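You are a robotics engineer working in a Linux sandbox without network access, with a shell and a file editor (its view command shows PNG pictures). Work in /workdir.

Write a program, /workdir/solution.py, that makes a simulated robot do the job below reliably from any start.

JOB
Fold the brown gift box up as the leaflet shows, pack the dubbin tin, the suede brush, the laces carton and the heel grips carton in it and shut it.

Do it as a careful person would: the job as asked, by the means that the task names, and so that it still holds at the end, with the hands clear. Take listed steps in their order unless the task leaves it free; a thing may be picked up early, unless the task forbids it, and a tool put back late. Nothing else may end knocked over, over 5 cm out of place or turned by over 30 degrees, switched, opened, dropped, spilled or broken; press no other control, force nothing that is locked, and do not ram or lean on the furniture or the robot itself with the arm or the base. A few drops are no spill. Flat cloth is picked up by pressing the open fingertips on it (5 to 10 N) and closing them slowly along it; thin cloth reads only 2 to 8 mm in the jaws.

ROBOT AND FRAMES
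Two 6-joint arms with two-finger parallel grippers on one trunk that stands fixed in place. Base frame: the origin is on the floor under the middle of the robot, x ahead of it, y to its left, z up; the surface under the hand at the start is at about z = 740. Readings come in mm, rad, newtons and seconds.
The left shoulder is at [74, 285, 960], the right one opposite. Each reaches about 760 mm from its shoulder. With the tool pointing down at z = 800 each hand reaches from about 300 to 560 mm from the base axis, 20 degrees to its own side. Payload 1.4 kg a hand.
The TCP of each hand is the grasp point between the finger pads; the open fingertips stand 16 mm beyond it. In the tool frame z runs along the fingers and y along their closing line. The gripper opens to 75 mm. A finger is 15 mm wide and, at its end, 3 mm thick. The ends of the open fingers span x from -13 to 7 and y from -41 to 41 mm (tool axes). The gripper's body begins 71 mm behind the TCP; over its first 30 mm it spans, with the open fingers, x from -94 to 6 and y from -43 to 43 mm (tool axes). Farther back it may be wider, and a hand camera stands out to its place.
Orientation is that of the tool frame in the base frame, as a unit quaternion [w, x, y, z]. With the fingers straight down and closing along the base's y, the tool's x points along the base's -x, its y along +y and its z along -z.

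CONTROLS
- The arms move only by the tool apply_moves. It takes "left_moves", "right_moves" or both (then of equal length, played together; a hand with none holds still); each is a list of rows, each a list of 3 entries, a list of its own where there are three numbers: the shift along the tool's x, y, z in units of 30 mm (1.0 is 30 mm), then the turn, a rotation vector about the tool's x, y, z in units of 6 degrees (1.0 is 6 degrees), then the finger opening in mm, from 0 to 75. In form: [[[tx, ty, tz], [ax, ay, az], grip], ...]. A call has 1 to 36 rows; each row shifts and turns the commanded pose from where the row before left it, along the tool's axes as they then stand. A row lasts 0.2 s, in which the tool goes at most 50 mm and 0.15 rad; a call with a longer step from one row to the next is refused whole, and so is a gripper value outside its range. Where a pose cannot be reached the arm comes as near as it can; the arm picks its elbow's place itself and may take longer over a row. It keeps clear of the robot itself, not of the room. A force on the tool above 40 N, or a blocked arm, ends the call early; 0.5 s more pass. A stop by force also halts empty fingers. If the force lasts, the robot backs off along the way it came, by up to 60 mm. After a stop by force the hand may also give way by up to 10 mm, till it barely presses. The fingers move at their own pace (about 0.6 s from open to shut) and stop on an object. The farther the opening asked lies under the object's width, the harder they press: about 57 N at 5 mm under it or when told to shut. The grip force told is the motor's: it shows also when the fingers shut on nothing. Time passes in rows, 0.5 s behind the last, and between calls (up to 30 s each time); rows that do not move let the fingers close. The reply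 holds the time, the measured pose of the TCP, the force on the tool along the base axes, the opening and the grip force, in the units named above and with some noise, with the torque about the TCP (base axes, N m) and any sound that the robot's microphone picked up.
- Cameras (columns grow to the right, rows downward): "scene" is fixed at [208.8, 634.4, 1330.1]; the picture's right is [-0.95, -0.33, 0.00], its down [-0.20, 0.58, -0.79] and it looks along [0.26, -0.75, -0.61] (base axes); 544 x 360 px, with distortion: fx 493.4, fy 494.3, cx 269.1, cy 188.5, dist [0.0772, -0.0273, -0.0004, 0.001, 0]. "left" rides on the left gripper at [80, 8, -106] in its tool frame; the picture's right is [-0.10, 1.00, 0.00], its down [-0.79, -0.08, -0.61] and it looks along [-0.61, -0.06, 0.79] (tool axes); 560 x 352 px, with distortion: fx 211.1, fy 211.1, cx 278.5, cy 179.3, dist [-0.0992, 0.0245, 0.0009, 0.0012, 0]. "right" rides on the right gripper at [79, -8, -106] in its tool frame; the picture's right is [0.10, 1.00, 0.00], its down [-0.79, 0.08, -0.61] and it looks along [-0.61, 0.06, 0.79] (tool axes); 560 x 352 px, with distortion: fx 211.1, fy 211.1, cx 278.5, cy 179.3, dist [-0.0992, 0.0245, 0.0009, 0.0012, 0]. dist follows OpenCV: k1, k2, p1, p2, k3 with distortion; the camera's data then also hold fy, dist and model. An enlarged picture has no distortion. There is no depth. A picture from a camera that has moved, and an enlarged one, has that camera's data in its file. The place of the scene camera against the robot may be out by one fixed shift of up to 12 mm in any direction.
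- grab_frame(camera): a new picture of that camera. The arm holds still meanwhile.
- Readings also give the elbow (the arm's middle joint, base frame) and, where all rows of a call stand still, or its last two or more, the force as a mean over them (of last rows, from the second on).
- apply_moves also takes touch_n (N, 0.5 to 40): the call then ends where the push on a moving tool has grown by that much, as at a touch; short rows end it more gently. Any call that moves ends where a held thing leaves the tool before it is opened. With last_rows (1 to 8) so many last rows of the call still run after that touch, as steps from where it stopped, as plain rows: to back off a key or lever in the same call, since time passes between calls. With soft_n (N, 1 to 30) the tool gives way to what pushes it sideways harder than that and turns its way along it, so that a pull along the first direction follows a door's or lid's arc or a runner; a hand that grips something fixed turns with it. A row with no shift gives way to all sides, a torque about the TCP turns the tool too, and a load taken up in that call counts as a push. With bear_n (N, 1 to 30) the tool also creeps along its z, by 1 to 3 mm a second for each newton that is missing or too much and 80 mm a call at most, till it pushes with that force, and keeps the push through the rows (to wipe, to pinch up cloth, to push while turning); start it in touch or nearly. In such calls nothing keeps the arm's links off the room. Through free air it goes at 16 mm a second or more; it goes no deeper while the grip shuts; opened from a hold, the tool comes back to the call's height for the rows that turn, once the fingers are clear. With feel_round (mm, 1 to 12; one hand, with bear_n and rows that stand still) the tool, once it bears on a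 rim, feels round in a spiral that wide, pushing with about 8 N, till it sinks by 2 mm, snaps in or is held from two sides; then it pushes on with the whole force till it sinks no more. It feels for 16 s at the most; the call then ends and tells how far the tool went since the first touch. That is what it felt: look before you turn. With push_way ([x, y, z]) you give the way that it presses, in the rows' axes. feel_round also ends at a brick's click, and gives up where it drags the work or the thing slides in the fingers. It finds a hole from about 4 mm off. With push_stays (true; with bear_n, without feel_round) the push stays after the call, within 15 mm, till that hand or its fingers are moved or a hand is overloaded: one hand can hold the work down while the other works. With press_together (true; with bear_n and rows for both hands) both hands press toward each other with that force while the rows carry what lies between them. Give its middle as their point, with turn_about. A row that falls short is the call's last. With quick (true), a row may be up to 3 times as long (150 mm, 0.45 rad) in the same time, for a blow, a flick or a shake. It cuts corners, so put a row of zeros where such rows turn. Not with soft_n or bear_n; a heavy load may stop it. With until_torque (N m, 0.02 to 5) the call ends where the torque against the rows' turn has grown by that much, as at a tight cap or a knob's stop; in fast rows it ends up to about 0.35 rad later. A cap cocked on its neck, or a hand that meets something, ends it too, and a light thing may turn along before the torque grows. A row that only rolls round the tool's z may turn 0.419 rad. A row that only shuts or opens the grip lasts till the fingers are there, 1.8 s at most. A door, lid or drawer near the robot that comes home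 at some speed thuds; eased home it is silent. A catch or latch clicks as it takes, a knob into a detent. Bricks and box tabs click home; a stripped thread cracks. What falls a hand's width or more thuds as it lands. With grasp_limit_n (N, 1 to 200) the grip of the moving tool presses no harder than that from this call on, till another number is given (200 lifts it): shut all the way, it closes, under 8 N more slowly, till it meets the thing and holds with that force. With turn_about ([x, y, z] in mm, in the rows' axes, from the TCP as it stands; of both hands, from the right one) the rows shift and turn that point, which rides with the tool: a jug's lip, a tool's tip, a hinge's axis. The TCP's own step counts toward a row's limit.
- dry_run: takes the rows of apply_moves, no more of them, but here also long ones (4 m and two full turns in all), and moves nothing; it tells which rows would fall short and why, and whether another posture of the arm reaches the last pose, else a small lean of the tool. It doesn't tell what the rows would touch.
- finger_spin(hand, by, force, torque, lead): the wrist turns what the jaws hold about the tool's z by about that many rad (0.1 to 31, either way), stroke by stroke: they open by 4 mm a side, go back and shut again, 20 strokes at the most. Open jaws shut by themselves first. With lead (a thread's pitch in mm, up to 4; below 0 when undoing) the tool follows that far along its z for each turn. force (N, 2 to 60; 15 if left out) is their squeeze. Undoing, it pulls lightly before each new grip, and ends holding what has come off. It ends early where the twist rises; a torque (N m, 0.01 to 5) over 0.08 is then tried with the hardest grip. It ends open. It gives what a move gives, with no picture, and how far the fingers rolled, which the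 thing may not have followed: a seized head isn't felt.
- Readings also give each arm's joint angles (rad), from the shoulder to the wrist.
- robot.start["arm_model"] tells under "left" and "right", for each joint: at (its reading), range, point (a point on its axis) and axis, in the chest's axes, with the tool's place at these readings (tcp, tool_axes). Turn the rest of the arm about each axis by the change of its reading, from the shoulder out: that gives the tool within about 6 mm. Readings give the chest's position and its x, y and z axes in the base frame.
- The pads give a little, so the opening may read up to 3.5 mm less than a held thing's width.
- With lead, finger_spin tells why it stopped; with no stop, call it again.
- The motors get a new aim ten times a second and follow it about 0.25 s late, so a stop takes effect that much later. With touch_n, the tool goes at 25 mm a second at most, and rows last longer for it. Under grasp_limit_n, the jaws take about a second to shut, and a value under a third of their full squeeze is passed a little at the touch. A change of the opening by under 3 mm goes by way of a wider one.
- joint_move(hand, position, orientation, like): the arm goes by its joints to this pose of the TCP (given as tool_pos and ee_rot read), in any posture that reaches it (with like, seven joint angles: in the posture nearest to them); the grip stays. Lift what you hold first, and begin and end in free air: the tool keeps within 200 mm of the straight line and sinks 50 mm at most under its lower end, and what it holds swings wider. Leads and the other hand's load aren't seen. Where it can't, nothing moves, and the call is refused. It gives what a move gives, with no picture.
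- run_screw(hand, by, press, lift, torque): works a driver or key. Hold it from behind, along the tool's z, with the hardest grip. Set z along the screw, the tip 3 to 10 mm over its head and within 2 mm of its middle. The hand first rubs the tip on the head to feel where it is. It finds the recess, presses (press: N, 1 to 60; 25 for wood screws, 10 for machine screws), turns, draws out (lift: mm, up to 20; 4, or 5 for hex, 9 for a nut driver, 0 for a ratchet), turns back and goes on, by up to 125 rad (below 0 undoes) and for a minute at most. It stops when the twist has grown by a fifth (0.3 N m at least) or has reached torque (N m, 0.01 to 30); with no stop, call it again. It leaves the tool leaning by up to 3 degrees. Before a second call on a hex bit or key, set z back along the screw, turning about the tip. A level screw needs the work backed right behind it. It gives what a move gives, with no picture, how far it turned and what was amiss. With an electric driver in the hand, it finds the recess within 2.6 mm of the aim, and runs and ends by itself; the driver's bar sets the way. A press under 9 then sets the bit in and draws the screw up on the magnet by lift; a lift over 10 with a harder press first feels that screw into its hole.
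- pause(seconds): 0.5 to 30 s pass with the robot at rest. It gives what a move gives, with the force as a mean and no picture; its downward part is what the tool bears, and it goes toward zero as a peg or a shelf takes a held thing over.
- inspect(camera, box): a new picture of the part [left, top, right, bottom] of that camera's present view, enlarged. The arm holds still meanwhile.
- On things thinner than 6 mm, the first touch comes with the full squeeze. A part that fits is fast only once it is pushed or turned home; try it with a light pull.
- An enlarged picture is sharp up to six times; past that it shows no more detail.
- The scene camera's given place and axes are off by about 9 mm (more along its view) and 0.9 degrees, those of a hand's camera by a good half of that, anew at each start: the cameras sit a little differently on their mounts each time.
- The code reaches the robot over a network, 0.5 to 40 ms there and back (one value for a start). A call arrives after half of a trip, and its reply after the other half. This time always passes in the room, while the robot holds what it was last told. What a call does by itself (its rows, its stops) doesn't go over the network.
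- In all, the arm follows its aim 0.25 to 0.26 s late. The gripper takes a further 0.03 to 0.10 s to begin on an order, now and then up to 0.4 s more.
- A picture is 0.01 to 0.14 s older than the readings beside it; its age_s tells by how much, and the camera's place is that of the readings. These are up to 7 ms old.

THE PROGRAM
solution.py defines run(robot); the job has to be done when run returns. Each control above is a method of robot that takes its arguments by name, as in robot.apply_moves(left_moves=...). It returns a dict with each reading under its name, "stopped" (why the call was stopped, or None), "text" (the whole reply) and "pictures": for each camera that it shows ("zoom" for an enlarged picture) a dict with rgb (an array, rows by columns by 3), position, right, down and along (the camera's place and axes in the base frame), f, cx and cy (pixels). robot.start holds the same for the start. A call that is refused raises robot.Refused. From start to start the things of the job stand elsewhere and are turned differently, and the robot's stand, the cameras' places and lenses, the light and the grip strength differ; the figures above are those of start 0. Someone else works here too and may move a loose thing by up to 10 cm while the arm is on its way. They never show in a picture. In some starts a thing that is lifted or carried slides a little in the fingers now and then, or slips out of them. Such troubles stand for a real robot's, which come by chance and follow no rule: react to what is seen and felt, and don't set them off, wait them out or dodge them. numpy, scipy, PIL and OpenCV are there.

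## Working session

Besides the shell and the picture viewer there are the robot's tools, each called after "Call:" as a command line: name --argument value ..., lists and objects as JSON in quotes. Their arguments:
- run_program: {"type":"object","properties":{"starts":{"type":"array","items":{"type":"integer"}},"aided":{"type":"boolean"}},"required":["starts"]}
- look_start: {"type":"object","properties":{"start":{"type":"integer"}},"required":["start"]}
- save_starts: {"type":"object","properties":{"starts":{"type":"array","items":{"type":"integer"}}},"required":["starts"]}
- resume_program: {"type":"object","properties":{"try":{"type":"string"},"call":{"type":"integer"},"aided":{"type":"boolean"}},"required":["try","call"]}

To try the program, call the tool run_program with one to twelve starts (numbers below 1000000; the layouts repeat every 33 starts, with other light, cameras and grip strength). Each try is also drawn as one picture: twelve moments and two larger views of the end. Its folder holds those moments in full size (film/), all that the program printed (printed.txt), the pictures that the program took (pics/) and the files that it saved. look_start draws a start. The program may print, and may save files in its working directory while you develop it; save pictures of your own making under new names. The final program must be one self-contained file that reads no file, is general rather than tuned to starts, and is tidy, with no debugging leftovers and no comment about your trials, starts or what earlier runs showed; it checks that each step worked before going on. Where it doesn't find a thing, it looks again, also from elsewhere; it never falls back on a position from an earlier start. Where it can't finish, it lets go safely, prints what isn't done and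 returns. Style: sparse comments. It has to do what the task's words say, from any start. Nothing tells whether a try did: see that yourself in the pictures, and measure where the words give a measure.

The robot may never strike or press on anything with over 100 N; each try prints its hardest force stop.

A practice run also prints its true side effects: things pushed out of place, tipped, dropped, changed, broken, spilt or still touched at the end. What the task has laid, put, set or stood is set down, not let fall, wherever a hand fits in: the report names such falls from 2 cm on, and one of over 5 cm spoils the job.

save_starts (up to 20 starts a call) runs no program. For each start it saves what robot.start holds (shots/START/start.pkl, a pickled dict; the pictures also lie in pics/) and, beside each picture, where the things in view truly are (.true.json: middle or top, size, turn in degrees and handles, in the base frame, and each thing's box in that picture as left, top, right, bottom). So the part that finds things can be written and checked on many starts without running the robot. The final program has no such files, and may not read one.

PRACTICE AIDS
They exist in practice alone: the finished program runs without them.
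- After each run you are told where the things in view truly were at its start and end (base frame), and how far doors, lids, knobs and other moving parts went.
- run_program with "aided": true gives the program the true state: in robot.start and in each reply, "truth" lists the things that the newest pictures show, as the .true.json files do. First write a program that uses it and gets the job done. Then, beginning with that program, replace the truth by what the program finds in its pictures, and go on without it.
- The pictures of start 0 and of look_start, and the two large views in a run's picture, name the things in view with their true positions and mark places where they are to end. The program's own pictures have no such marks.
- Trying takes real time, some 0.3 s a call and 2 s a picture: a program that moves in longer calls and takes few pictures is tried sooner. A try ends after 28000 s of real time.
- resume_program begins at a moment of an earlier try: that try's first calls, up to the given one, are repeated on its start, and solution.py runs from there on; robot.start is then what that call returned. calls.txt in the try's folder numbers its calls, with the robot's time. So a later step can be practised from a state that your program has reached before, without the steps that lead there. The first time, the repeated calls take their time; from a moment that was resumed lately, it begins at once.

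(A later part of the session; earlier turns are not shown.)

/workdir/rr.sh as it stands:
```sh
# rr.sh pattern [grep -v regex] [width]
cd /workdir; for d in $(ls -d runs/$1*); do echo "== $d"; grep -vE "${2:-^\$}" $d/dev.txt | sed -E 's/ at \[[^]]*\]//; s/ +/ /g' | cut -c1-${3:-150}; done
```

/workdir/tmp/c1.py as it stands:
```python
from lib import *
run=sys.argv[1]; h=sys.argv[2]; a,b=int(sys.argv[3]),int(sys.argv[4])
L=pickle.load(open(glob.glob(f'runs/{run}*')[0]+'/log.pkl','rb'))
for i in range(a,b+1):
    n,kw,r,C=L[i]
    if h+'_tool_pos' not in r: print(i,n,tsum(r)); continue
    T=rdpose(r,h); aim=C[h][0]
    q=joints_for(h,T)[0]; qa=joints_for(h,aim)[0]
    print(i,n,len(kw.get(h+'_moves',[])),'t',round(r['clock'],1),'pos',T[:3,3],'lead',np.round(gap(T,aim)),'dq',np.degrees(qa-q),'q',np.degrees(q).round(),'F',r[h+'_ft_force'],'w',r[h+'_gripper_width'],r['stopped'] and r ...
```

```bash
cd /workdir && sh rr.sh 074_start19 'seen|item| most|mount|rest ' 140 | sed -E 's/ box\[/ [/' | awk 'NR<200' | grep -vE "look (left|right) ok.*Ls=(19|2.|5.) *$" | tail -n +12
```

```text
15 look right ok q=0.50 n=348 d[3, -5]-1 [490, -194, 741]y85t0
19 look left ok q=0.49 n=245 d[2, -5]-1 [490, -194, 741]y85t0
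19 look right ok q=0.52 n=303 d[1, -5]-1 [490, -194, 741]y85t0
CKPT find-things call 20
 cpu 23 real 87
[ 310. -495.4] [676. 267.2] [416. -43.4 -98. ]
way ('side', 1) 9.3 right -1 0 [-35. 101.5 1.5]
23 look right ok q=0.44 n=179 d[1, -5]-1 [490, -194, 741]y85t0
25 look right ok q=0.43 n=146 d[1, -5]-1 [490, -194, 741]y85t0
33 tipped err [-2.6 -2.9 -8. ] F [-0.1 2.3 23.1] w 29.9 0.2 [487, -194, 741]y85t0 Ls=16
37 look right ok q=0.45 n=165 d[3, -4]-1 [487, -194, 741]y85t0 Ls=16
46 tipped err [-5.9 13.7 -7.5] F [-0.7 4.3 22.9] w 39.1 14.6 [492, -194, 742]y86t0 Ls=40
50 look right ok q=0.42 n=165 d[1, -4]-1 [492, -193, 741]y86t0 Ls=16
59 tipped err [-3.8 7.7 -4.3] F [ 0.2 4.5 24.8] w 51.8 6.0 [492, -193, 741]y86t0 Ls=53
71 tipped err [-2.4 -0.1 -6.3] F [-0. 2.7 24. ] w 36.5 0.0 [492, -194, 741]y86t0 Ls=93
84 tipped err [-2.8 3. -2.5] F [-0.1 5.6 25.5] w 27.5 0.0 [491, -194, 741]y86t0 Ls=131
86 curled err [-2.8 3. -2.5] F [-0.8 5.2 25.4] w 27.5 0.1 [491, -194, 741]y86t0 Ls=131
90 look right ok q=0.41 n=173 d[3, -1]-1 [491, -194, 741]y86t0 Ls=77
98 tipped err [-2.4 3.2 -3.1] F [-0.8 4.5 24.6] w 29.2 0.1 [491, -194, 741]y86t0 Ls=132
100 curled err [-2.4 3.2 -3.1] F [-0.6 4.9 25.8] w 29.2 0.0 [491, -194, 741]y86t0 Ls=132
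104 look right ok q=0.42 n=171 d[3, -2]-1 [491, -194, 741]y86t0 Ls=78
pick suede brush 7.3 left 0 0 [410. 131.4] 40 [415. 174.6] 0
 find suede brush 0.12 [373.9 106.4 33.5] 8 [-36.1 -25. ]
 find suede brush 0.17 [410.7 132.1 37.5] 8 [0.7 0.7]
111 look left ok q=0.46 n=149 d[3, -2]-1 [491, -194, 741]y86t0 Ls=78
111 look right ok q=0.49 n=227 d[4, -1]-1 [491, -194, 741]y86t0 Ls=78
pick suede brush 7.3 left 0 0 [412.5 133.2] 40 [415. 174.6] 0
 find suede brush 0.19 [416.1 132.5 37.5] 8 [ 3.6 -0.7]
 find suede brush 0.19 [415.7 131.4 37.5] 8 [ 3.2 -1.8]
118 look left ok q=0.48 n=117 d[4, -1]-1 [491, -194, 741]y86t0 Ls=78
118 look right ok q=0.49 n=237 d[3, -1]-1 [491, -194, 741]y86t0 Ls=78
pick suede brush 7.3 left 0 0 [410.7 132.3] 40 [415. 174.6] 0
 find suede brush 0.21 [415. 129.1 37.5] 8 [ 4.3 -3.2]
pick suede brush 7.4 left 0 0 [415. 129.1] 38 [415. 174.6] 0
 carry 9 86
129 gripped err [ 0.5 3.7 -0.8] F [ 0.9 -0. 0.4] w 27.4 26.3 [491, -194, 741]y86t0 Ls=78
139 down err [ 0.3 2.2 -0.9] F [0.1 0.1 7. ] w 27.4 26.2 [491, -194, 741]y86t0 Ls=78
 find suede brush 0.13 [355.3 173.4 3.5] 8 [-59.7 44.3]
 find suede brush 0.14 [369.3 145.2 78.5] -8 [-45.7 16.1]
146 look left ok q=0.48 n=124 d[3, -1]-1 [491, -194, 741]y86t0 Ls=78
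146 look right ok q=0.50 n=237 d[3, -1]-1 [491, -194, 741]y86t0 Ls=78
150 look left ok q=0.43 n=302 d[3, -2]-1 [491, -194, 741]y86t0 Ls=78
150 look right ok q=0.51 n=296 d[2, -3]-1 [491, -194, 741]y86t0 Ls=78
shift right [ 0. 101.5 1.5] 1 0 [411.5 -45.2 -88.3]
153 look right ok q=0.51 n=248 d[2, -4]-1 [491, -194, 741]y86t0 Ls=78
161 look right ok q=0.52 n=241 d[6, -4]-1 [402, -41, 742]y-87t0 Ls=78 fw=1
shift right [ 30. 101.5 1.5] -1 10 [416. -43.4 -98. ]
163 look right ok q=0.47 n=223 d[6, -4]-1 [402, -41, 742]y-87t0 Ls=78 fw=1
175 look right ok q=0.46 n=231 d[9, -6]-1 [408, -39, 742]y264t0 Ls=78
way ('side', -1) 9.3 right 1 0 [ 35. -101.5 1.5]
177 look right ok q=0.46 n=223 d[7, -5]-1 [408, -39, 742]y264t0 Rbe=1
179 look right ok q=0.42 n=191 d[7, -5]-0 [408, -39, 742]y264t0 Rbe=1
188 tipped err [-1.2 -2.7 -1.3] F [ 2.7 -4.9 25.5] w 60.1 6.6 [407, -39, 741]y264t0 Rs=47 Rbe=1
192 look right ok q=0.43 n=210 d[7, -6]-0 !Rs~16 [407, -39, 741]y264t0 Rs=23 Rbe=1
201 tipped err [ 2.8 -3.2 -3.9] F [ 2.1 -3.7 25.7] w 51.5 6.4 [408, -39, 741]y264t0 Rs=66 Rbe=1
205 look right ok q=0.44 n=209 d[4, -6]-0 [408, -39, 741]y264t0 Rs=36 Rbe=1
214 tipped err [ 0.5 4.4 -5.2] F [ 3.7 -4.6 25.5] w 36.1 0.1 [407, -39, 741]y264t0 Rs=103 Rbe=1 Ls=78
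218 look right ok q=0.46 n=219 d[4, -6]-0 [407, -39, 741]y264t0 Rs=58 Rbe=1
227 tipped err [ 0.6 -0.2 -2.3] F [ 3.7 -4. 26.2] w 29.8 4.1 [406, -39, 741]y264t0 Rs=136 Rbe=-3 Rfe=-3 Ls=78
229 curled err [ 0.6 -0.2 -2.3] F [ 4.1 -4.4 27.2] w 29.6 3.3 [406, -39, 741]y264t0 Rs=136 Rbe=-4 Rfe=-4 Ls=78
233 look right ok q=0.45 n=220 d[4, -6]-0 [406, -39, 741]y264t0 Rs=81 Rbe=-1 Rfe=-1
CKPT fold-sides-up call 234
 cpu 37 real 604
CKPT turn-box call 235
 cpu 37 real 604
way ('front ear', 1) left 4.5 {'flip': 1, 'lean': 15, 'first': 25, 'last': 120} [110. -60. 3.] [-0.2 0.2 -1. ]
237 look left ok q=0.46 n=264 d[7, -10]-1 [406, -39, 741]y264t0 Rs=81 Rbe=-1 Ls=78 Rfe=-1
241 look left ok q=0.43 n=229 d[8, -11]-1 [406, -39, 742]y264t0 Rbe=-1 Ls=78 Rs=81
246 end err [ -7.1 -11.8 -8.7] F [ -8. -13.1 -1.3] w 2.4 27.5 [403, -33, 745]y267t2 Lfe=117 Rbe=-1 Ls=85 bw=-1 lid=3 Rs=81
250 look left ok q=0.45 n=206 d[10, -12]-3 !Lfe~86 [404, -33, 742]y267t0 Lfe=69 Rbe=-1 Ls=75 Rs=81
CKPT fold-left-front-ear-in call 251
 cpu 38 real 657
way ('front ear', -1) left 9.0 {'flip': -1, 'lean': 0, 'first': 25, 'last': 140} [110. -60. 3.] [-0.4 0.4 -0.8]
253 look left ok q=0.35 n=178 d[8, -13]-2 [404, -33, 742]y267t0 Rfe=-1 Rbe=-1 Rs=81
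257 look left ok q=0.34 n=161 d[8, -13]-1 [404, -33, 742]y267t0 Rfe=-1 Rbe=-1 Rs=81
264 end err [ -0.5 -12.9 2. ] F [3. 1.9 2.4] w 2.4 27.2 [396, -27, 742]y-90t0 Rfe=144 Rbe=-1 Rs=92 bw=-1 lid=1
268 look left ok q=0.42 n=300 d[9, -13]-1 !Lfe~86 [396, -26, 742]y-90t0 Rfe=86 Rbe=-1 Rs=81 bw=-1 lid=1 Lfe=69
CKPT fold-right-front-ear-in call 269
 cpu 39 real 714
way ('back ear', -1) right 9.0 {'flip': -1, 'lean': 0, 'first': 25, 'last': 140} [-130. -60. 3.] [ 0.3 0. -1. ]
271 look right ok q=0.43 n=189 d[8, -12]-1 !Lfe~85 [396, -26, 742]y-90t0 Rfe=86 Rbe=-1 Rs=81 bw=-1 lid=1 Lfe=69
275 look right ok q=0.46 n=160 d[9, -12]-1 !Lfe~85 [396, -26, 742]y-90t0 Rbe=-1 Rfe=86 Rs=81 bw=-1 lid=1 Lfe=69
282 end err [-0.4 -0.7 3.9] F [-5.1 2.9 2.1] w 2.4 27.0 [393, -28, 742]y269t1 Rbe=142 Rs=89 iw=1 Rfe=86 fw=-2 bw=1 Lfe=69
286 look right ok q=0.40 n=315 d[10, -11]-1 !Lfe~85 [393, -28, 742]y269t0 Rbe=85 Rfe=86 Rs=82 iw=1 fw=-1 Lfe=69
CKPT fold-right-back-ear-in call 287
 cpu 40 real 763
way ('back ear', 1) right 10.0 {'flip': 1, 'lean': 0, 'first': 0, 'last': 140} [-130. -60. 3.] [ 0.3 0. -1. ]
289 look right ok q=0.45 n=219 d[11, -11]-1 [393, -28, 742]y269t0 Rfe=86 iw=1 fw=-1 Ls=75 Rs=82
293 look right ok q=0.45 n=190 d[11, -11]-1 [393, -28, 742]y269t0 iw=1 Rfe=86 fw=-1 Ls=75 Rs=82
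300 end err [-2. -0.5 8.9] F [-4.7 8.5 0.9] w 2.3 26.2 [393, -29, 742]y269t0 Lbe=140 Ls=87 iw=1 Rfe=86 fw=-1 Lfe=69 Rs=82
304 look right ok q=0.36 n=229 d[10, -9]-1 [392, -29, 742]y269t0 Lbe=84 Rfe=86 iw=1 Ls=78 fw=-1 Rs=82
CKPT fold-left-back-ear-in call 305
 cpu 41 real 823
way inner wall 9.0 left 1 10 [-110.5 0. 1.5]
308 look left ok q=0.42 n=202 d[10, -10]-2 !Lfe~85 [392, -29, 742]y269t0 iw=1 fw=-1 Lfe=69 Rfe=86 Rs=82 Ls=78
310 look left ok q=0.39 n=171 d[10, -10]-1 !Lfe~85 [392, -29, 742]y269t0 iw=1 fw=-1 Lfe=69 Rfe=86 Ls=78 Rs=82 Lbe=84
 slant -2.5 span 13.7 outward -0.4 7.7
318 tipped err [-4.2 -5.3 -2.7] F [-5.3 -3.6 22.3] w 49.2 3.9 [392, -27, 742]y269t0 iw=15 wt=30 Lfe=69 Rfe=86 Ls=78 Rs=82 Lbe=84
way front left 7.3 {'flip': 1, 'lean': 0} [45. 0. 3.] [-0.6 0. -0.8]
322 look left ok q=0.44 n=282 d[11, -7]-2 !Lfe~85 [392, -34, 742]y269t0 iw=-1 wt=9 Rfe=86 Lfe=69 Rs=81 Ls=78
326 look left ok q=0.34 n=233 d[11, -7]-2 !Lfe~85 [392, -34, 741]y269t0 iw=-1 wt=9 Rbe=85 Lbe=84 Rs=81 Rfe=86 Lfe=69 Ls=78
333 swept err [ 1.8 0.1 -15.2] F [ 4. -0.6 7.5] w 32.6 0.0 [392, -34, 741]y269t0 iw=44 wt=98 fw=90 Rbe=85 Lbe=84 Lfe=90 Rfe=92 Ls=90 Rs=9
336 back err [-1.8 -4.8 -2.6] F [ 4.6 8.3 -0.9] w 32.9 0.0 [392, -33, 741]y269t0 iw=28 wt=57 Rbe=85 Lbe=84 fw=50 Rs=82 Rfe=86 Ls=78
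339 tuck err [ 4.2 -0.8 -5.2] F [-1. 0.6 23.2] w 27.5 13.9 [392, -33, 741]y269t0 iw=57 fw=88 wt=97 Lfe=90 Rbe=85 Rfe=90 Lbe=84 Rs=90 Ls=9
343 squeezed err [-0.6 4.8 -3.1] F [ 4.4 5.6 -1.6] w 8.6 36.8 [393, -31, 742]y268t1 fw=90 iw=109 wt=71 bw=1 Lfe=90 Rbe=85 Rfe=90 Lbe=83 R
346 look left ok q=0.46 n=241 d[8, -9]-1 [393, -30, 741]y268t0 wt=78 iw=100 fw=89 Rfe=90 Lfe=90 Rs=88 Lbe=83 Ls=88 Rbe=85
352 press 10 err [ 3.6 3.5 -2.6] F [ 1. 3.1 13.6] w 0.0 38.1 [393, -30, 741]y268t0 wt=83 iw=96 fw=89 Lfe=90 Rfe=90 Ls=89 Rs=89 Lbe=83 Rbe
354 press 16 err [ 3.7 3.5 -3.8] F [-0.3 0.7 18.9] w 0.0 38.4 [393, -30, 741]y268t0 wt=90 iw=89 fw=90 Lfe=90 Rfe=90 Ls=89 Rs=89 Lbe=83 Rb
356 look left ok q=0.47 n=206 d[7, -10]-1 [392, -29, 742]y268t0 wt=90 iw=89 fw=89 Lfe=90 Rfe=90 Lbe=83 Ls=89 Rs=89 Rbe=85
CKPT roll-front-wall-over call 357
 cpu 43 real 982
way ('wing', 1) 6.7 right -1 -10 [168. 97. 1.5]
360 look right ok q=0.48 n=250 d[8, -9]-1 [392, -29, 742]y268t0 Lbe=83 Ls=89 Rbe=85 Lfe=90
362 look right ok q=0.46 n=208 d[8, -9]-1 [392, -29, 742]y268t0 Lbe=83 Ls=89 Rbe=85 Lfe=90
371 look right ok q=0.47 n=222 d[10, -8]-1 [392, -29, 742]y268t0 Lbe=83 Ls=89 Lfe=90 wt=90 iw=89 fw=89
373 look right ok q=0.45 n=198 d[10, -9]-1 [392, -29, 742]y268t0 Lbe=83 Ls=89 Lfe=90 Rbe=85 wt=90
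382 look right ok q=0.46 n=224 d[10, -8]-1 [392, -29, 742]y268t0 Lbe=83 Ls=89 Lfe=90 wt=90 iw=89 fw=89
384 look right ok q=0.44 n=195 d[10, -9]-1 [392, -29, 742]y268t0 Lbe=83 Ls=89 Lfe=90 Rbe=85 wt=90
393 look right ok q=0.47 n=215 d[9, -9]-2 [394, -28, 741]y269t0 Lbe=84 Ls=89 Lfe=90 wt=90 iw=89 Rbe=85
395 look right ok q=0.43 n=193 d[10, -9]-2 [394, -28, 741]y269t0 Lbe=84 Ls=89 Rbe=85 Lfe=90 wt=90
404 look right ok q=0.46 n=219 d[10, -8]-2 [394, -28, 741]y269t0 Lbe=84 Ls=89 Lfe=90 wt=90 iw=89 fw=89
406 look right ok q=0.44 n=193 d[11, -9]-1 [394, -28, 741]y269t0 Lbe=84 Ls=89 Lfe=90 Rbe=85 wt=90
415 look right ok q=0.47 n=219 d[11, -7]-1 [395, -30, 742]y268t0 Lbe=84 Ls=89 Lfe=90 wt=90 iw=89 fw=89
417 look right ok q=0.42 n=199 d[10, -7]-1 [395, -30, 742]y268t0 Lbe=84 Ls=89 Lfe=90 Rbe=85 wt=90
426 look right ok q=0.50 n=175 d[12, -9]-2 [391, -32, 742]y265t0 Lbe=84 Ls=89
428 look right ok q=0.45 n=194 d[12, -8]-2 [391, -32, 742]y265t0 Lbe=84 Ls=89 Rbe=85 Lfe=90
437 tipped err [-11.5 -27.9 -3.2] F [-1.1 6.7 2. ] w 21.0 0.0 [386, -26, 742]y265t0 Lw=1 Lbe=84 Ls=89 Rbe=85 Lfe=90
441 look right ok q=0.44 n=230 d[12, -19]-2 !Lw~14 [390, -13, 742]y267t0 Lw=1 Lbe=84 Ls=89 Rbe=85 Lfe=90
451 look right ok q=0.49 n=188 d[13, -20]-2 !Lw~11 [390, -10, 742]y268t0 Lw=1 Lbe=84 Ls=89 Rbe=84
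460 tipped err [-20.1 -27.6 -3.4] F [-2.5 5.9 3.5] w 37.4 0.2 [377, -2, 742]y265t0 Lbe=83 Ls=89 Rbe=84 Lfe=90
464 look right ok q=0.42 n=228 d[20, -23]-2 !Lw~30 [378, 4, 742]y267t0 Lbe=83 Ls=89 Lfe=90 Rbe=84
TROUBLE 473 Trouble("the ('wing', 1) does not come up") ['attempt2075', '<lambda>2066', 'fold_up1808']
474 trouble err [-0.4 -0.5 -0.7] F [ 0.1 0.1 -0.5] w 75.0 0.1 [379, 6, 742]y267t0 Lbe=83 Ls=89 Rbe=84
475 [379, 6, 742]y267t0 Lbe=83 Ls=89 Rbe=84
476 [379, 6, 742]y267t0 Lbe=83 Ls=89 Rbe=84
477 [379, 6, 742]y267t0 Lbe=83 Ls=89 Rbe=84
```

```bash
cd /workdir && sh rr.sh 074_start0 'seen|item| most|mount|rest ' 140 | sed -E 's/ box\[/ [/' | tail -n 48; ./py tmp/c1.py 074_start3 right 31 37; ./py tmp/c1.py 074_start8 right 72 82
```

```text
96 look right ok q=0.46 n=179 d[1, 7]+2 [367, -115, 741]y22t0
105 tipped err [ 0.3 10.4 -7.4] F [-2.7 1.3 23.5] w 28.8 0.0 [368, -118, 741]y22t0 Rs=11 Ls=78
109 look right ok q=0.46 n=222 d[0, 7]+2 [368, -118, 741]y22t0 Rs=11
118 tipped err [-4.3 1.8 -3.8] F [-2.1 -1.6 25.5] w 58.7 6.9 [368, -118, 741]y22t0 Rs=54 Ls=78
122 look right ok q=0.45 n=239 d[0, 7]+2 !Rs~20 [368, -118, 741]y22t0 Rs=28
131 tipped err [-2.2 3.5 -4.2] F [-3.7 -0.3 25.5] w 42.5 0.5 [368, -118, 741]y22t0 Rs=87 Ls=78
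135 look right ok q=0.45 n=224 d[0, 7]+2 [368, -118, 741]y22t0 Rs=55
144 tipped err [-1. 1.3 -1.1] F [ 0.7 -1.8 25.6] w 29.5 0.8 [368, -118, 741]y22t0 Rs=134 Ls=78
146 curled err [-1. 1.3 -1.1] F [ 0.2 -1.1 25.9] w 29.5 0.7 [368, -118, 741]y22t0 Rs=134 Ls=78
150 look right ok q=0.46 n=223 d[1, 6]+2 [368, -118, 741]y22t0 Rs=80 Rfe=-1 Ls=78
CKPT fold-sides-up call 151
 cpu 23 real 375
pick suede brush 5.5 left 0 0 [348. 168.2] 32 [419. 228.8] 0
 find suede brush 0.34 [346.2 165.7 32. ] 0 [-1.8 -2.5]
pick suede brush 5.5 left 0 0 [346.2 165.7] 32 [419. 228.8] 0
 carry 9 87
161 gripped err [ 0.7 0.4 -2.2] F [ 2.9 -3.5 -1.1] w 27.4 27.9 [368, -118, 741]y22t0 Rfe=-1 Ls=78 Rs=80
170 down err [ 0.4 -2.4 -2.3] F [-2. 2.4 6.8] w 27.4 28.0 [368, -118, 741]y22t0 Rfe=-1 Rs=80
 find suede brush 0.38 [423.3 228.8 178.5] 0 [4.3 0. ]
shift left [-30. 101.5 1.5] 1 20 [400. 10. -98.]
175 look left ok q=0.41 n=255 d[-1, 8]+3 [368, -118, 741]y22t0 Ls=78 Rfe=-1 Rs=80
188 look left ok q=0.44 n=285 d[0, 7]+2 [419, -13, 741]y266t0 Ls=78 fw=1 Rw=1 Rs=80
shift left [ 0. -101.5 1.5] -1 0 [400. 10. -98.]
190 look left ok q=0.48 n=256 d[-2, 6]+1 [419, -13, 741]y266t0 Rs=80 fw=1 Rw=1 Ls=78
202 look left ok q=0.41 n=262 d[-6, 7]+1 !Rs~79 [376, -6, 742]y-86t0 Rs=64 Rw=1 Ls=78
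shift left [ 0. -101.5 1.5] -1 0 [400. 10. -98.]
204 look left ok q=0.46 n=248 d[-5, 6]+2 !Rs~79 [376, -6, 742]y-86t0 Rs=64 Rw=1
216 look left ok q=0.49 n=233 d[-4, 8]+2 [405, 6, 742]y267t0 Rs=77 fw=1
shift left [ 0. -101.5 1.5] -1 0 [400. 10. -98.]
218 look left ok q=0.49 n=238 d[-3, 8]+2 [405, 6, 742]y267t0 Rs=77 fw=1
230 look left ok q=0.39 n=275 d[-2, 7]+2 !Rs~78 [386, 14, 742]y269t0 Rs=68 fw=1 Ls=77
shift left [ 0. -101.5 1.5] -1 0 [400. 10. -98.]
232 look left ok q=0.46 n=250 d[-3, 4]+2 !Rs~78 [386, 14, 742]y269t0 Rs=68 fw=1 Ls=77
244 look left ok q=0.44 n=248 d[-5, 6]+1 !Rs~78 [358, 24, 742]y270t0 Rs=65
shift left [ 0. -101.5 1.5] -1 0 [400. 10. -98.]
246 look left ok q=0.48 n=238 d[-4, 6]+2 !Rs~78 [358, 24, 742]y270t0 Rs=65
258 look left ok q=0.42 n=188 d[7, -5]+1 !Rs~78 [362, 21, 742]y-90t0 Rs=70 Ls=77
shift left [ 0. -101.5 1.5] -1 0 [400. 10. -98.]
260 look left ok q=0.43 n=252 d[0, -1]+2 !Rs~78 [362, 21, 742]y-90t0 Rs=70
272 look left ok q=0.41 n=247 d[1, 8]+2 !Rs~78 [382, 18, 742]y-89t0 Rs=73 Ls=77
shift left [ 0. -101.5 1.5] -1 0 [400. 10. -98.]
274 look left ok q=0.47 n=239 d[-2, 7]+2 !Rs~78 [382, 18, 742]y-89t0 Rs=73 Ls=77
283 look left ok q=0.44 n=235 d[2, 5]+0 !Rs~78 [370, 19, 741]y-86t0 Rs=64 Ls=77
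TROUBLE 283 Trouble('the box does not get to its place') ['attempt2075', '<lambda>2062', 'shift_box1700']
284 trouble err [ 2.7 1.4 13. ] F [-0.7 0.3 -3.3] w 40.0 0.1 [370, 19, 741]y-86t0 Rs=64 Ls=77
285 [370, 19, 741]y-86t0 Rs=64 Ls=77
286 [370, 19, 741]y-86t0 Rs=64 Ls=77
287 [370, 19, 741]y-86t0 Rs=64 Ls=77
31 apply_moves 3 t 67.8 pos [394.1 -52.5 780.9] lead [13.  2.] dq [ 0.5  1.5  0.3 -1.   1.3  0.8] q [36. 53. 74. 54. 91. 12.] F [0.5, -0.1, 3.7] w 74.5 None
32 apply_moves 2 t 68.7 pos [395.7 -52.5 771.2] lead [12.  1.] dq [ 0.3  1.5  0.3 -0.7  0.6  0.4] q [36. 54. 74. 53. 92. 13.] F [1.3, -0.4, 1.8] w 74.5 None
33 apply_moves 1 t 69.4 pos [391.7 -53.8 769.8] lead [8. 2.] dq [ 0.3  1.4 -0.9  0.8 -0.8 -0.8] q [36. 54. 74. 53. 91. 12.] F [-7.0, -6.3, 0.4] w 74.5 None
34 apply_moves 1 t 70.1 pos [389.6 -54.4 769.3] lead [5. 1.] dq [ 0.3  1.3 -1.4  0.6 -0.6 -0.5] q [36. 54. 74. 54. 91. 11.] F [-6.4, -6.7, 1.6] w 74.5 None
35 apply_moves 1 t 70.8 pos [392.3 -52.5 770.1] lead [22.  4.] dq [ 0.3 -1.4 -1.7 -0.5  0.7  0.7] q [36. 54. 74. 53. 91. 11.] F [-0.1, -0.9, -3.3] w 74.5 None
36 apply_moves 9 t 73.1 pos [392.9 -50.7 757.3] lead [69.  5.] dq [ 0.2  7.5  2.8 -6.8 -2.9  0.4] q [36. 56. 75. 51. 91. 12.] F [-0.4, 0.2, 25.2] w 74.5 None
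37 apply_moves 5 t 75.2 pos [396.  -54.8 759.4] lead [57.  4.] dq [-0.5  6.1  2.7 -6.6 -2.7 -1.9] q [36. 55. 75. 50. 91. 10.] F [-0.5, 2.0, 1.5] w 61.7 stopped in row 5 (right hand): the force on the to
72 apply_moves 5 t 128.1 pos [ 458.2 -156.6  862. ] lead [79.  7.] dq [ -0.6   6.6   8.6 -14.7  -5.4   4.2] q [ 23.  30.  93.  41. 108.  43.] F [-6.6, -4.6, -1.8] w 74.9 None
73 apply_moves 2 t 129.0 pos [ 456.1 -156.8  854.1] lead [89.  7.] dq [ -0.5   7.6   9.4 -14.4  -5.    4.2] q [ 23.  30.  95.  39. 107.  43.] F [0.8, 0.8, 2.7] w 74.9 None
74 apply_moves 2 t 130.1 pos [ 418.7 -162.8  783.1] lead [83.  8.] dq [ -0.1  10.8   5.2 -15.4  -5.4   5.2] q [ 22.  34. 108.  27. 104.  44.] F [1.2, 1.9, 3.0] w 74.9 None
75 apply_moves 3 t 131.2 pos [ 506.8 -120.8  815.8] lead [82.  7.] dq [ -0.6   9.    5.2 -12.6  -4.1   5.6] q [ 22.  38.  93.  24. 102.  45.] F [-7.8, -2.4, 1.2] w 74.9 None
76 apply_moves 3 t 132.3 pos [ 476.3 -158.   928. ] lead [76.  7.] dq [ -1.4   1.5  13.3 -10.3  -3.1   4.3] q [ 23.  26.  85.  49. 111.  46.] F [-0.9, -0.7, -2.0] w 74.9 None
77 apply_moves 11 t 135.1 pos [ 423.4 -194.8  840.6] lead [91.  7.] dq [ -0.8   8.1   8.7 -12.3  -4.6   2.9] q [ 22.  33.  95.  49. 114.  46.] F [-0.6, 1.1, 2.8] w 74.9 None
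78 apply_moves 5 t 136.6 pos [ 411.7 -197.5  836.1] lead [82.  6.] dq [ -0.1   7.7   7.3 -12.8  -5.    3.2] q [ 22.  34.  94.  53. 114.  46.] F [-6.2, -3.4, 0.1] w 54.0 None
79 apply_moves 12 t 139.6 pos [ 443.7 -142.4  773.4] lead [82.  6.] dq [ 0.5  8.2  2.4 -8.6 -5.3  3. ] q [ 30.  61.  63.  68. 120.  55.] F [-7.8, -6.6, 0.9] w 36.0 None
80 grab_frame box[485, -54, 742]y-24t0 Rs=27
81 pause 0 t 144.1 pos [ 443.9 -142.   773.4] lead [82.  6.] dq [ 0.5  8.2  2.4 -8.5 -5.3  2.9] q [ 30.  61.  63.  68. 120.  55.] F [-8.3, -5.9, 1.5] w 36.0 None
82 apply_moves 6 t 145.9 pos [ 391.9 -198.3  790.8] lead [75.  7.] dq [ -0.3   7.    6.6 -14.5  -6.6   2.3] q [ 23.  39.  98.  48. 112.  41.] F [5.9, 3.4, -2.1] w 74.6 None
```

```bash
cd /workdir && ./py tmp/c1.py 074_start8 right 64 71 | cut -c1-200; sed -n 68,69p runs/074_start8/calls.txt | cut -c1-200; ./py tmp/c1.py 074_start0 left 189 202| cut -c1-170;  sh rr.sh 074_start19 | grep -A40 "way ('wing'" | grep rest; ./py tmp/c1.py 074_start19 right 361 370 | cut -c1-170
```

```text
64 apply_moves 10 t 116.5 pos [ 434.  -159.5  754.6] lead [101.  18.] dq [ 0.3  7.7  3.8  6.   1.3 -1.6] q [ 22.  40. 104.  24. 104.  44.] F [-0.4, -0.6, 24.7] w 74.6 None
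65 apply_moves 5 t 118.0 pos [ 436.  -154.5  755.6] lead [96. 17.] dq [ 0.4  6.9  4.   5.8  2.3 -0.2] q [ 22.  41. 101.  28. 104.  47.] F [-3.1, -1.8, 22.9] w 63.6 None
66 apply_moves 12 t 121.0 pos [ 443.2 -142.4  766.1] lead [78.  6.] dq [ 0.2  7.3  3.  -8.7 -5.8  2.5] q [ 30.  63.  62.  68. 121.  54.] F [-1.2, -2.4, 23.7] w 42.2 None
67 grab_frame box[492, -50, 741]y-24t0 Rs=59
68 pause 0 t 121.8 pos [ 442.8 -145.8  768.5] lead [81.  7.] dq [ 0.3  7.3  3.2 -9.5 -6.6  2.6] q [ 30.  63.  62.  69. 122.  54.] F [0.2, 0.3, 2.3] w 37.9 stopped (right hand): the force on the tool p
69 apply_moves 6 t 123.6 pos [ 395.9 -197.1  790.1] lead [76.  7.] dq [ -0.3   7.3   6.4 -14.   -6.6   2.2] q [ 23.  40.  97.  47. 113.  41.] F [5.1, 2.8, -1.6] w 74.9 None
70 apply_moves 11 t 126.3 pos [ 427.7 -184.7  894.5] lead [67.  7.] dq [ -1.2   3.   11.  -13.1  -5.4   3.4] q [ 22.  23.  96.  48. 110.  39.] F [-0.1, -0.2, -3.8] w 74.9 None
71 grab_frame box[485, -54, 742]y-24t0 Rs=27
68 121.8 s pause
69 123.6 s apply_moves
189 apply_moves 11 t 341.4 pos [314.  -19.5 855.5] lead [25.  3.] dq [-0.8  1.4  3.5 -4.5 -2.  -2.9] q [ 56.  38.  82.  56.  93. -35.] F [5.0, -7.7, -0.2] w 40.3 None
190 grab_frame box[419, -13, 741]y266t0 Rs=80 fw=1 Rw=1 Ls=78
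191 apply_moves 4 t 342.9 pos [313.5 -19.1 812.4] lead [44.  5.] dq [-0.4  5.   2.  -4.2 -2.7 -3.2] q [ 56.  41.  87.  47.  93. -34.] F [0.6, -0.1, 2.1] w 40.3 None
192 apply_moves 1 t 343.6 pos [310.3 -13.1 781.9] lead [43.  4.] dq [-0.4  4.7  2.2 -4.3 -2.1 -3. ] q [ 56.  45.  88.  45.  94. -32.] F [1.2, 0.7, 1.7] w 40.3 None
193 apply_moves 2 t 344.5 pos [320.3 -31.  828.1] lead [25.  6.] dq [-0.9  2.6  1.2 -3.4 -4.7 -4.9] q [ 56.  38.  89.  44.  92. -37.] F [-1.4, 1.0, -1.7] w 40.3 None
194 apply_moves 1 t 345.3 pos [311.3 -29.9 837.5] lead [36.  7.] dq [-1.2  4.7  0.4 -1.  -4.1 -4.7] q [ 56.  38.  86.  49.  88. -39.] F [-5.5, 7.9, -0.4] w 40.3 None
195 apply_moves 1 t 347.6 pos [309.1 -28.3 838.8] lead [37.  6.] dq [-1.2  4.7  0.8 -2.  -3.6 -4.4] q [ 56.  38.  86.  50.  88. -39.] F [-4.5, 5.2, -0.6] w 0.0 None
196 apply_moves 5 t 349.2 pos [291.9  -1.9 816.5] lead [24.  5.] dq [-1.2  2.   2.5 -3.9 -3.7 -5.1] q [ 56.  34.  98.  43.  88. -42.] F [4.5, -6.7, -1.7] w 0.0 None
197 apply_moves 2 t 350.1 pos [312.4   6.  816.5] lead [32.  4.] dq [-1.5  2.9  3.  -4.7 -1.6 -4.8] q [ 56.  34.  99.  40.  94. -44.] F [1.9, -4.4, 0.1] w 0.0 None
198 apply_moves 1 t 350.8 pos [309.1  15.4 793.9] lead [43.  6.] dq [-1.4  5.1  2.  -3.7 -3.9 -4.6] q [ 55.  37. 101.  38.  94. -45.] F [-1.6, -0.9, 2.6] w 0.0 None
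199 apply_moves 2 t 351.8 pos [275.3   5.4 790. ] lead [37.  6.] dq [-0.6  4.7  1.  -1.4 -4.2 -3.1] q [ 58.  39.  97.  44.  89. -36.] F [-3.4, 7.2, 2.0] w 0.0 None
200 apply_moves 1 t 352.8 pos [272.5   6.  790.3] lead [36.  6.] dq [-0.6  4.5  1.3 -2.2 -3.6 -4. ] q [ 58.  39.  96.  45.  89. -35.] F [-1.7, 5.4, 1.0] w 40.0 None
201 apply_moves 4 t 354.1 pos [260.9  -5.5 848.1] lead [16.  5.] dq [-1.   1.2  1.9 -1.8 -3.7 -3.4] q [ 60.  32.  94.  52.  89. -30.] F [0.0, 1.4, -3.1] w 40.0 None
202 grab_frame box[376, -6, 742]y-86t0 Rs=64 Rw=1 Ls=78
 rest 0 foot 33 slant -2.0 span -26.3 outward 0.4 0.1
 rest 0 foot 33 slant 0.0 span -25.5 outward 0.7 0.0
 rest 0 foot 33 slant 2.0 span -25.4 outward 1.8 0.1
 rest 0 foot 33 slant 4.0 span -22.0 outward 0.4 0.2
 rest 0 foot 33 slant 6.0 span -24.3 outward -0.1 0.1
 rest 0 foot 33 slant 4.3 span -22.1 outward 0.1 0.0
 rest 0 foot 33 slant 6.3 span -21.5 outward -1.0 0.1
 rest 14 foot 34 slant 6.3 span -25.7 outward -10.4 0.5
 rest 11 foot 34 slant 4.6 span -13.0 outward -10.8 0.2
 rest 30 foot 37 slant 4.6 span -25.7 outward -10.6 0.1
361 apply_moves 4 t 711.3 pos [ 519.  -192.4  827.2] lead [70. 14.] dq [ 3.8  6.5  6.  -4.4 11.9  3.1] q [ 18.  53.  62.  64.  88. -74.] F [2.4, -0.8, 3.5] w 74.8 None
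362 grab_frame box[392, -29, 742]y268t0 Lbe=83 Ls=89 Rbe=85 Lfe=90
363 apply_moves 2 t 712.4 pos [ 518.5 -189.8  816.6] lead [71. 13.] dq [ 3.3  6.7  5.2 -3.8 10.2  3. ] q [ 18.  54.  64.  62.  88. -73.] F [0.4, 0.3, 1.7] w 74.8 None
364 apply_moves 2 t 713.3 pos [ 495.5 -233.   759.6] lead [60. 16.] dq [ 1.7  6.4  4.5 -3.5 13.6  2.1] q [ 17.  59.  68.  59.  96. -73.] F [1.3, 1.9, 4.3] w 74.8 None
365 apply_moves 4 t 714.6 pos [ 547.9 -216.   884. ] lead [39. 13.] dq [ 5.2  3.8  4.2 -0.5 12.1  3.4] q [ 18.  49.  59.  63. 100. -70.] F [-0.7, -0.4, -2.6] w 74.8 None
366 apply_moves 4 t 716.0 pos [ 515.8 -122.9  871.9] lead [75. 11.] dq [ 4.6  6.4  5.1 -4.7  8.1  2.7] q [ 22.  49.  58.  65.  78. -68.] F [-2.2, -2.3, 0.2] w 74.8 None
367 apply_moves 5 t 717.5 pos [ 521.5 -100.2  842.1] lead [91. 13.] dq [ 4.   7.3  6.  -5.1  9.3  1.9] q [ 23.  52.  59.  59.  74. -67.] F [0.1, 0.1, 3.1] w 74.8 None
368 apply_moves 5 t 721.0 pos [522.  -98.2 838.9] lead [88. 13.] dq [ 3.9  7.3  5.2 -3.9  9.6  1.8] q [ 23.  52.  60.  58.  73. -67.] F [-1.1, -0.8, 1.9] w 40.8 None
369 apply_moves 4 t 722.4 pos [ 516.3 -102.3  838.7] lead [72. 13.] dq [ 4.   5.9  4.7 -3.2 11.   1.6] q [ 22.  52.  60.  59.  74. -67.] F [-8.3, -3.2, -3.3] w 74.5 None
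370 apply_moves 11 t 725.1 pos [501.4 -88.8 875.9] lead [55. 13.] dq [ 4.6  2.5  8.4 -4.7 10.4  3.6] q [ 25.  66.  26.  88.  76. -64.] F [0.1, 0.2, -3.0] w 74.5 None
```

```bash
cd /workdir && cat pm.py | head -30; ./py pm.py 074_start19 3 1 106 113 120 142 362 373 2>&1 | tail -3; grep -n "grab_frame" runs/074_start19/calls.txt | sed -n 20,34p | cut -c1-40 | paste - - - -
```

```text
# pm.py run ncol scale calls... : montage of logged pictures by call number (a:b ranges allowed)
import sys,pickle,glob,os,numpy as np,cv2
from PIL import Image
run=sys.argv[1]
if run=='-': run=max(glob.glob('/workdir/runs/*'),key=os.path.getmtime)
else: run=sorted(glob.glob(f'/workdir/runs/{run}*'))[0]
L=pickle.load(open(run+'/log.pkl','rb')); ncol=int(sys.argv[2]); sc=float(sys.argv[3]); ks=[]
for a in sys.argv[4:] or [f'1:{len(L)}']:
    ks+=list(range(*map(int,a.split(':')))) if ':' in a else [int(a)]
ims=[]
for k in ks:
    if k<len(L):
      for n,p in (L[k][2].get('pictures') or {}).items():
        im=np.ascontiguousarray(p['rgb']); f=sc*560/im.shape[1]; im=cv2.resize(im,None,fx=f,fy=f,interpolation=cv2.INTER_AREA if f<1 else cv2.INTER_CUBIC)
        cv2.putText(im,f"{k} {L[k][1].get('camera','')}",(4,14),0,.5,(255,255,0),1,cv2.LINE_AA); ims.append(im)
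h=max(i.shape[0] for i in ims); w=max(i.shape[1] for i in ims); M=np.zeros(((len(ims)+ncol-1)//ncol*h,ncol*w,3),np.uint8)
for k,i in enumerate(ims): M[k//ncol*h:k//ncol*h+i.shape[0],k%ncol*w:k%ncol*w+i.shape[1]]=i
Image.fromarray(M).save('/workdir/tmp/m.png'); print(run,len(ims))
/workdir/runs/074_start19 3
75:75 143.4 s grab_frame	84:84 155.4 s grab_frame	86:86 156.7 s grab_frame	90:90 183.8 s grab_frame
98:98 196.3 s grab_frame	100:100 197.7 s grab_frame	104:104 224.7 s grab_frame	107:107 230.7 s grab_frame
110:110 239.2 s grab_frame	111:111 239.2 s grab_frame	114:114 247.4 s grab_frame	117:117 256.0 s grab_frame
118:118 256.0 s grab_frame	121:121 264.5 s grab_frame	129:129 272.2 s grab_frame	
```

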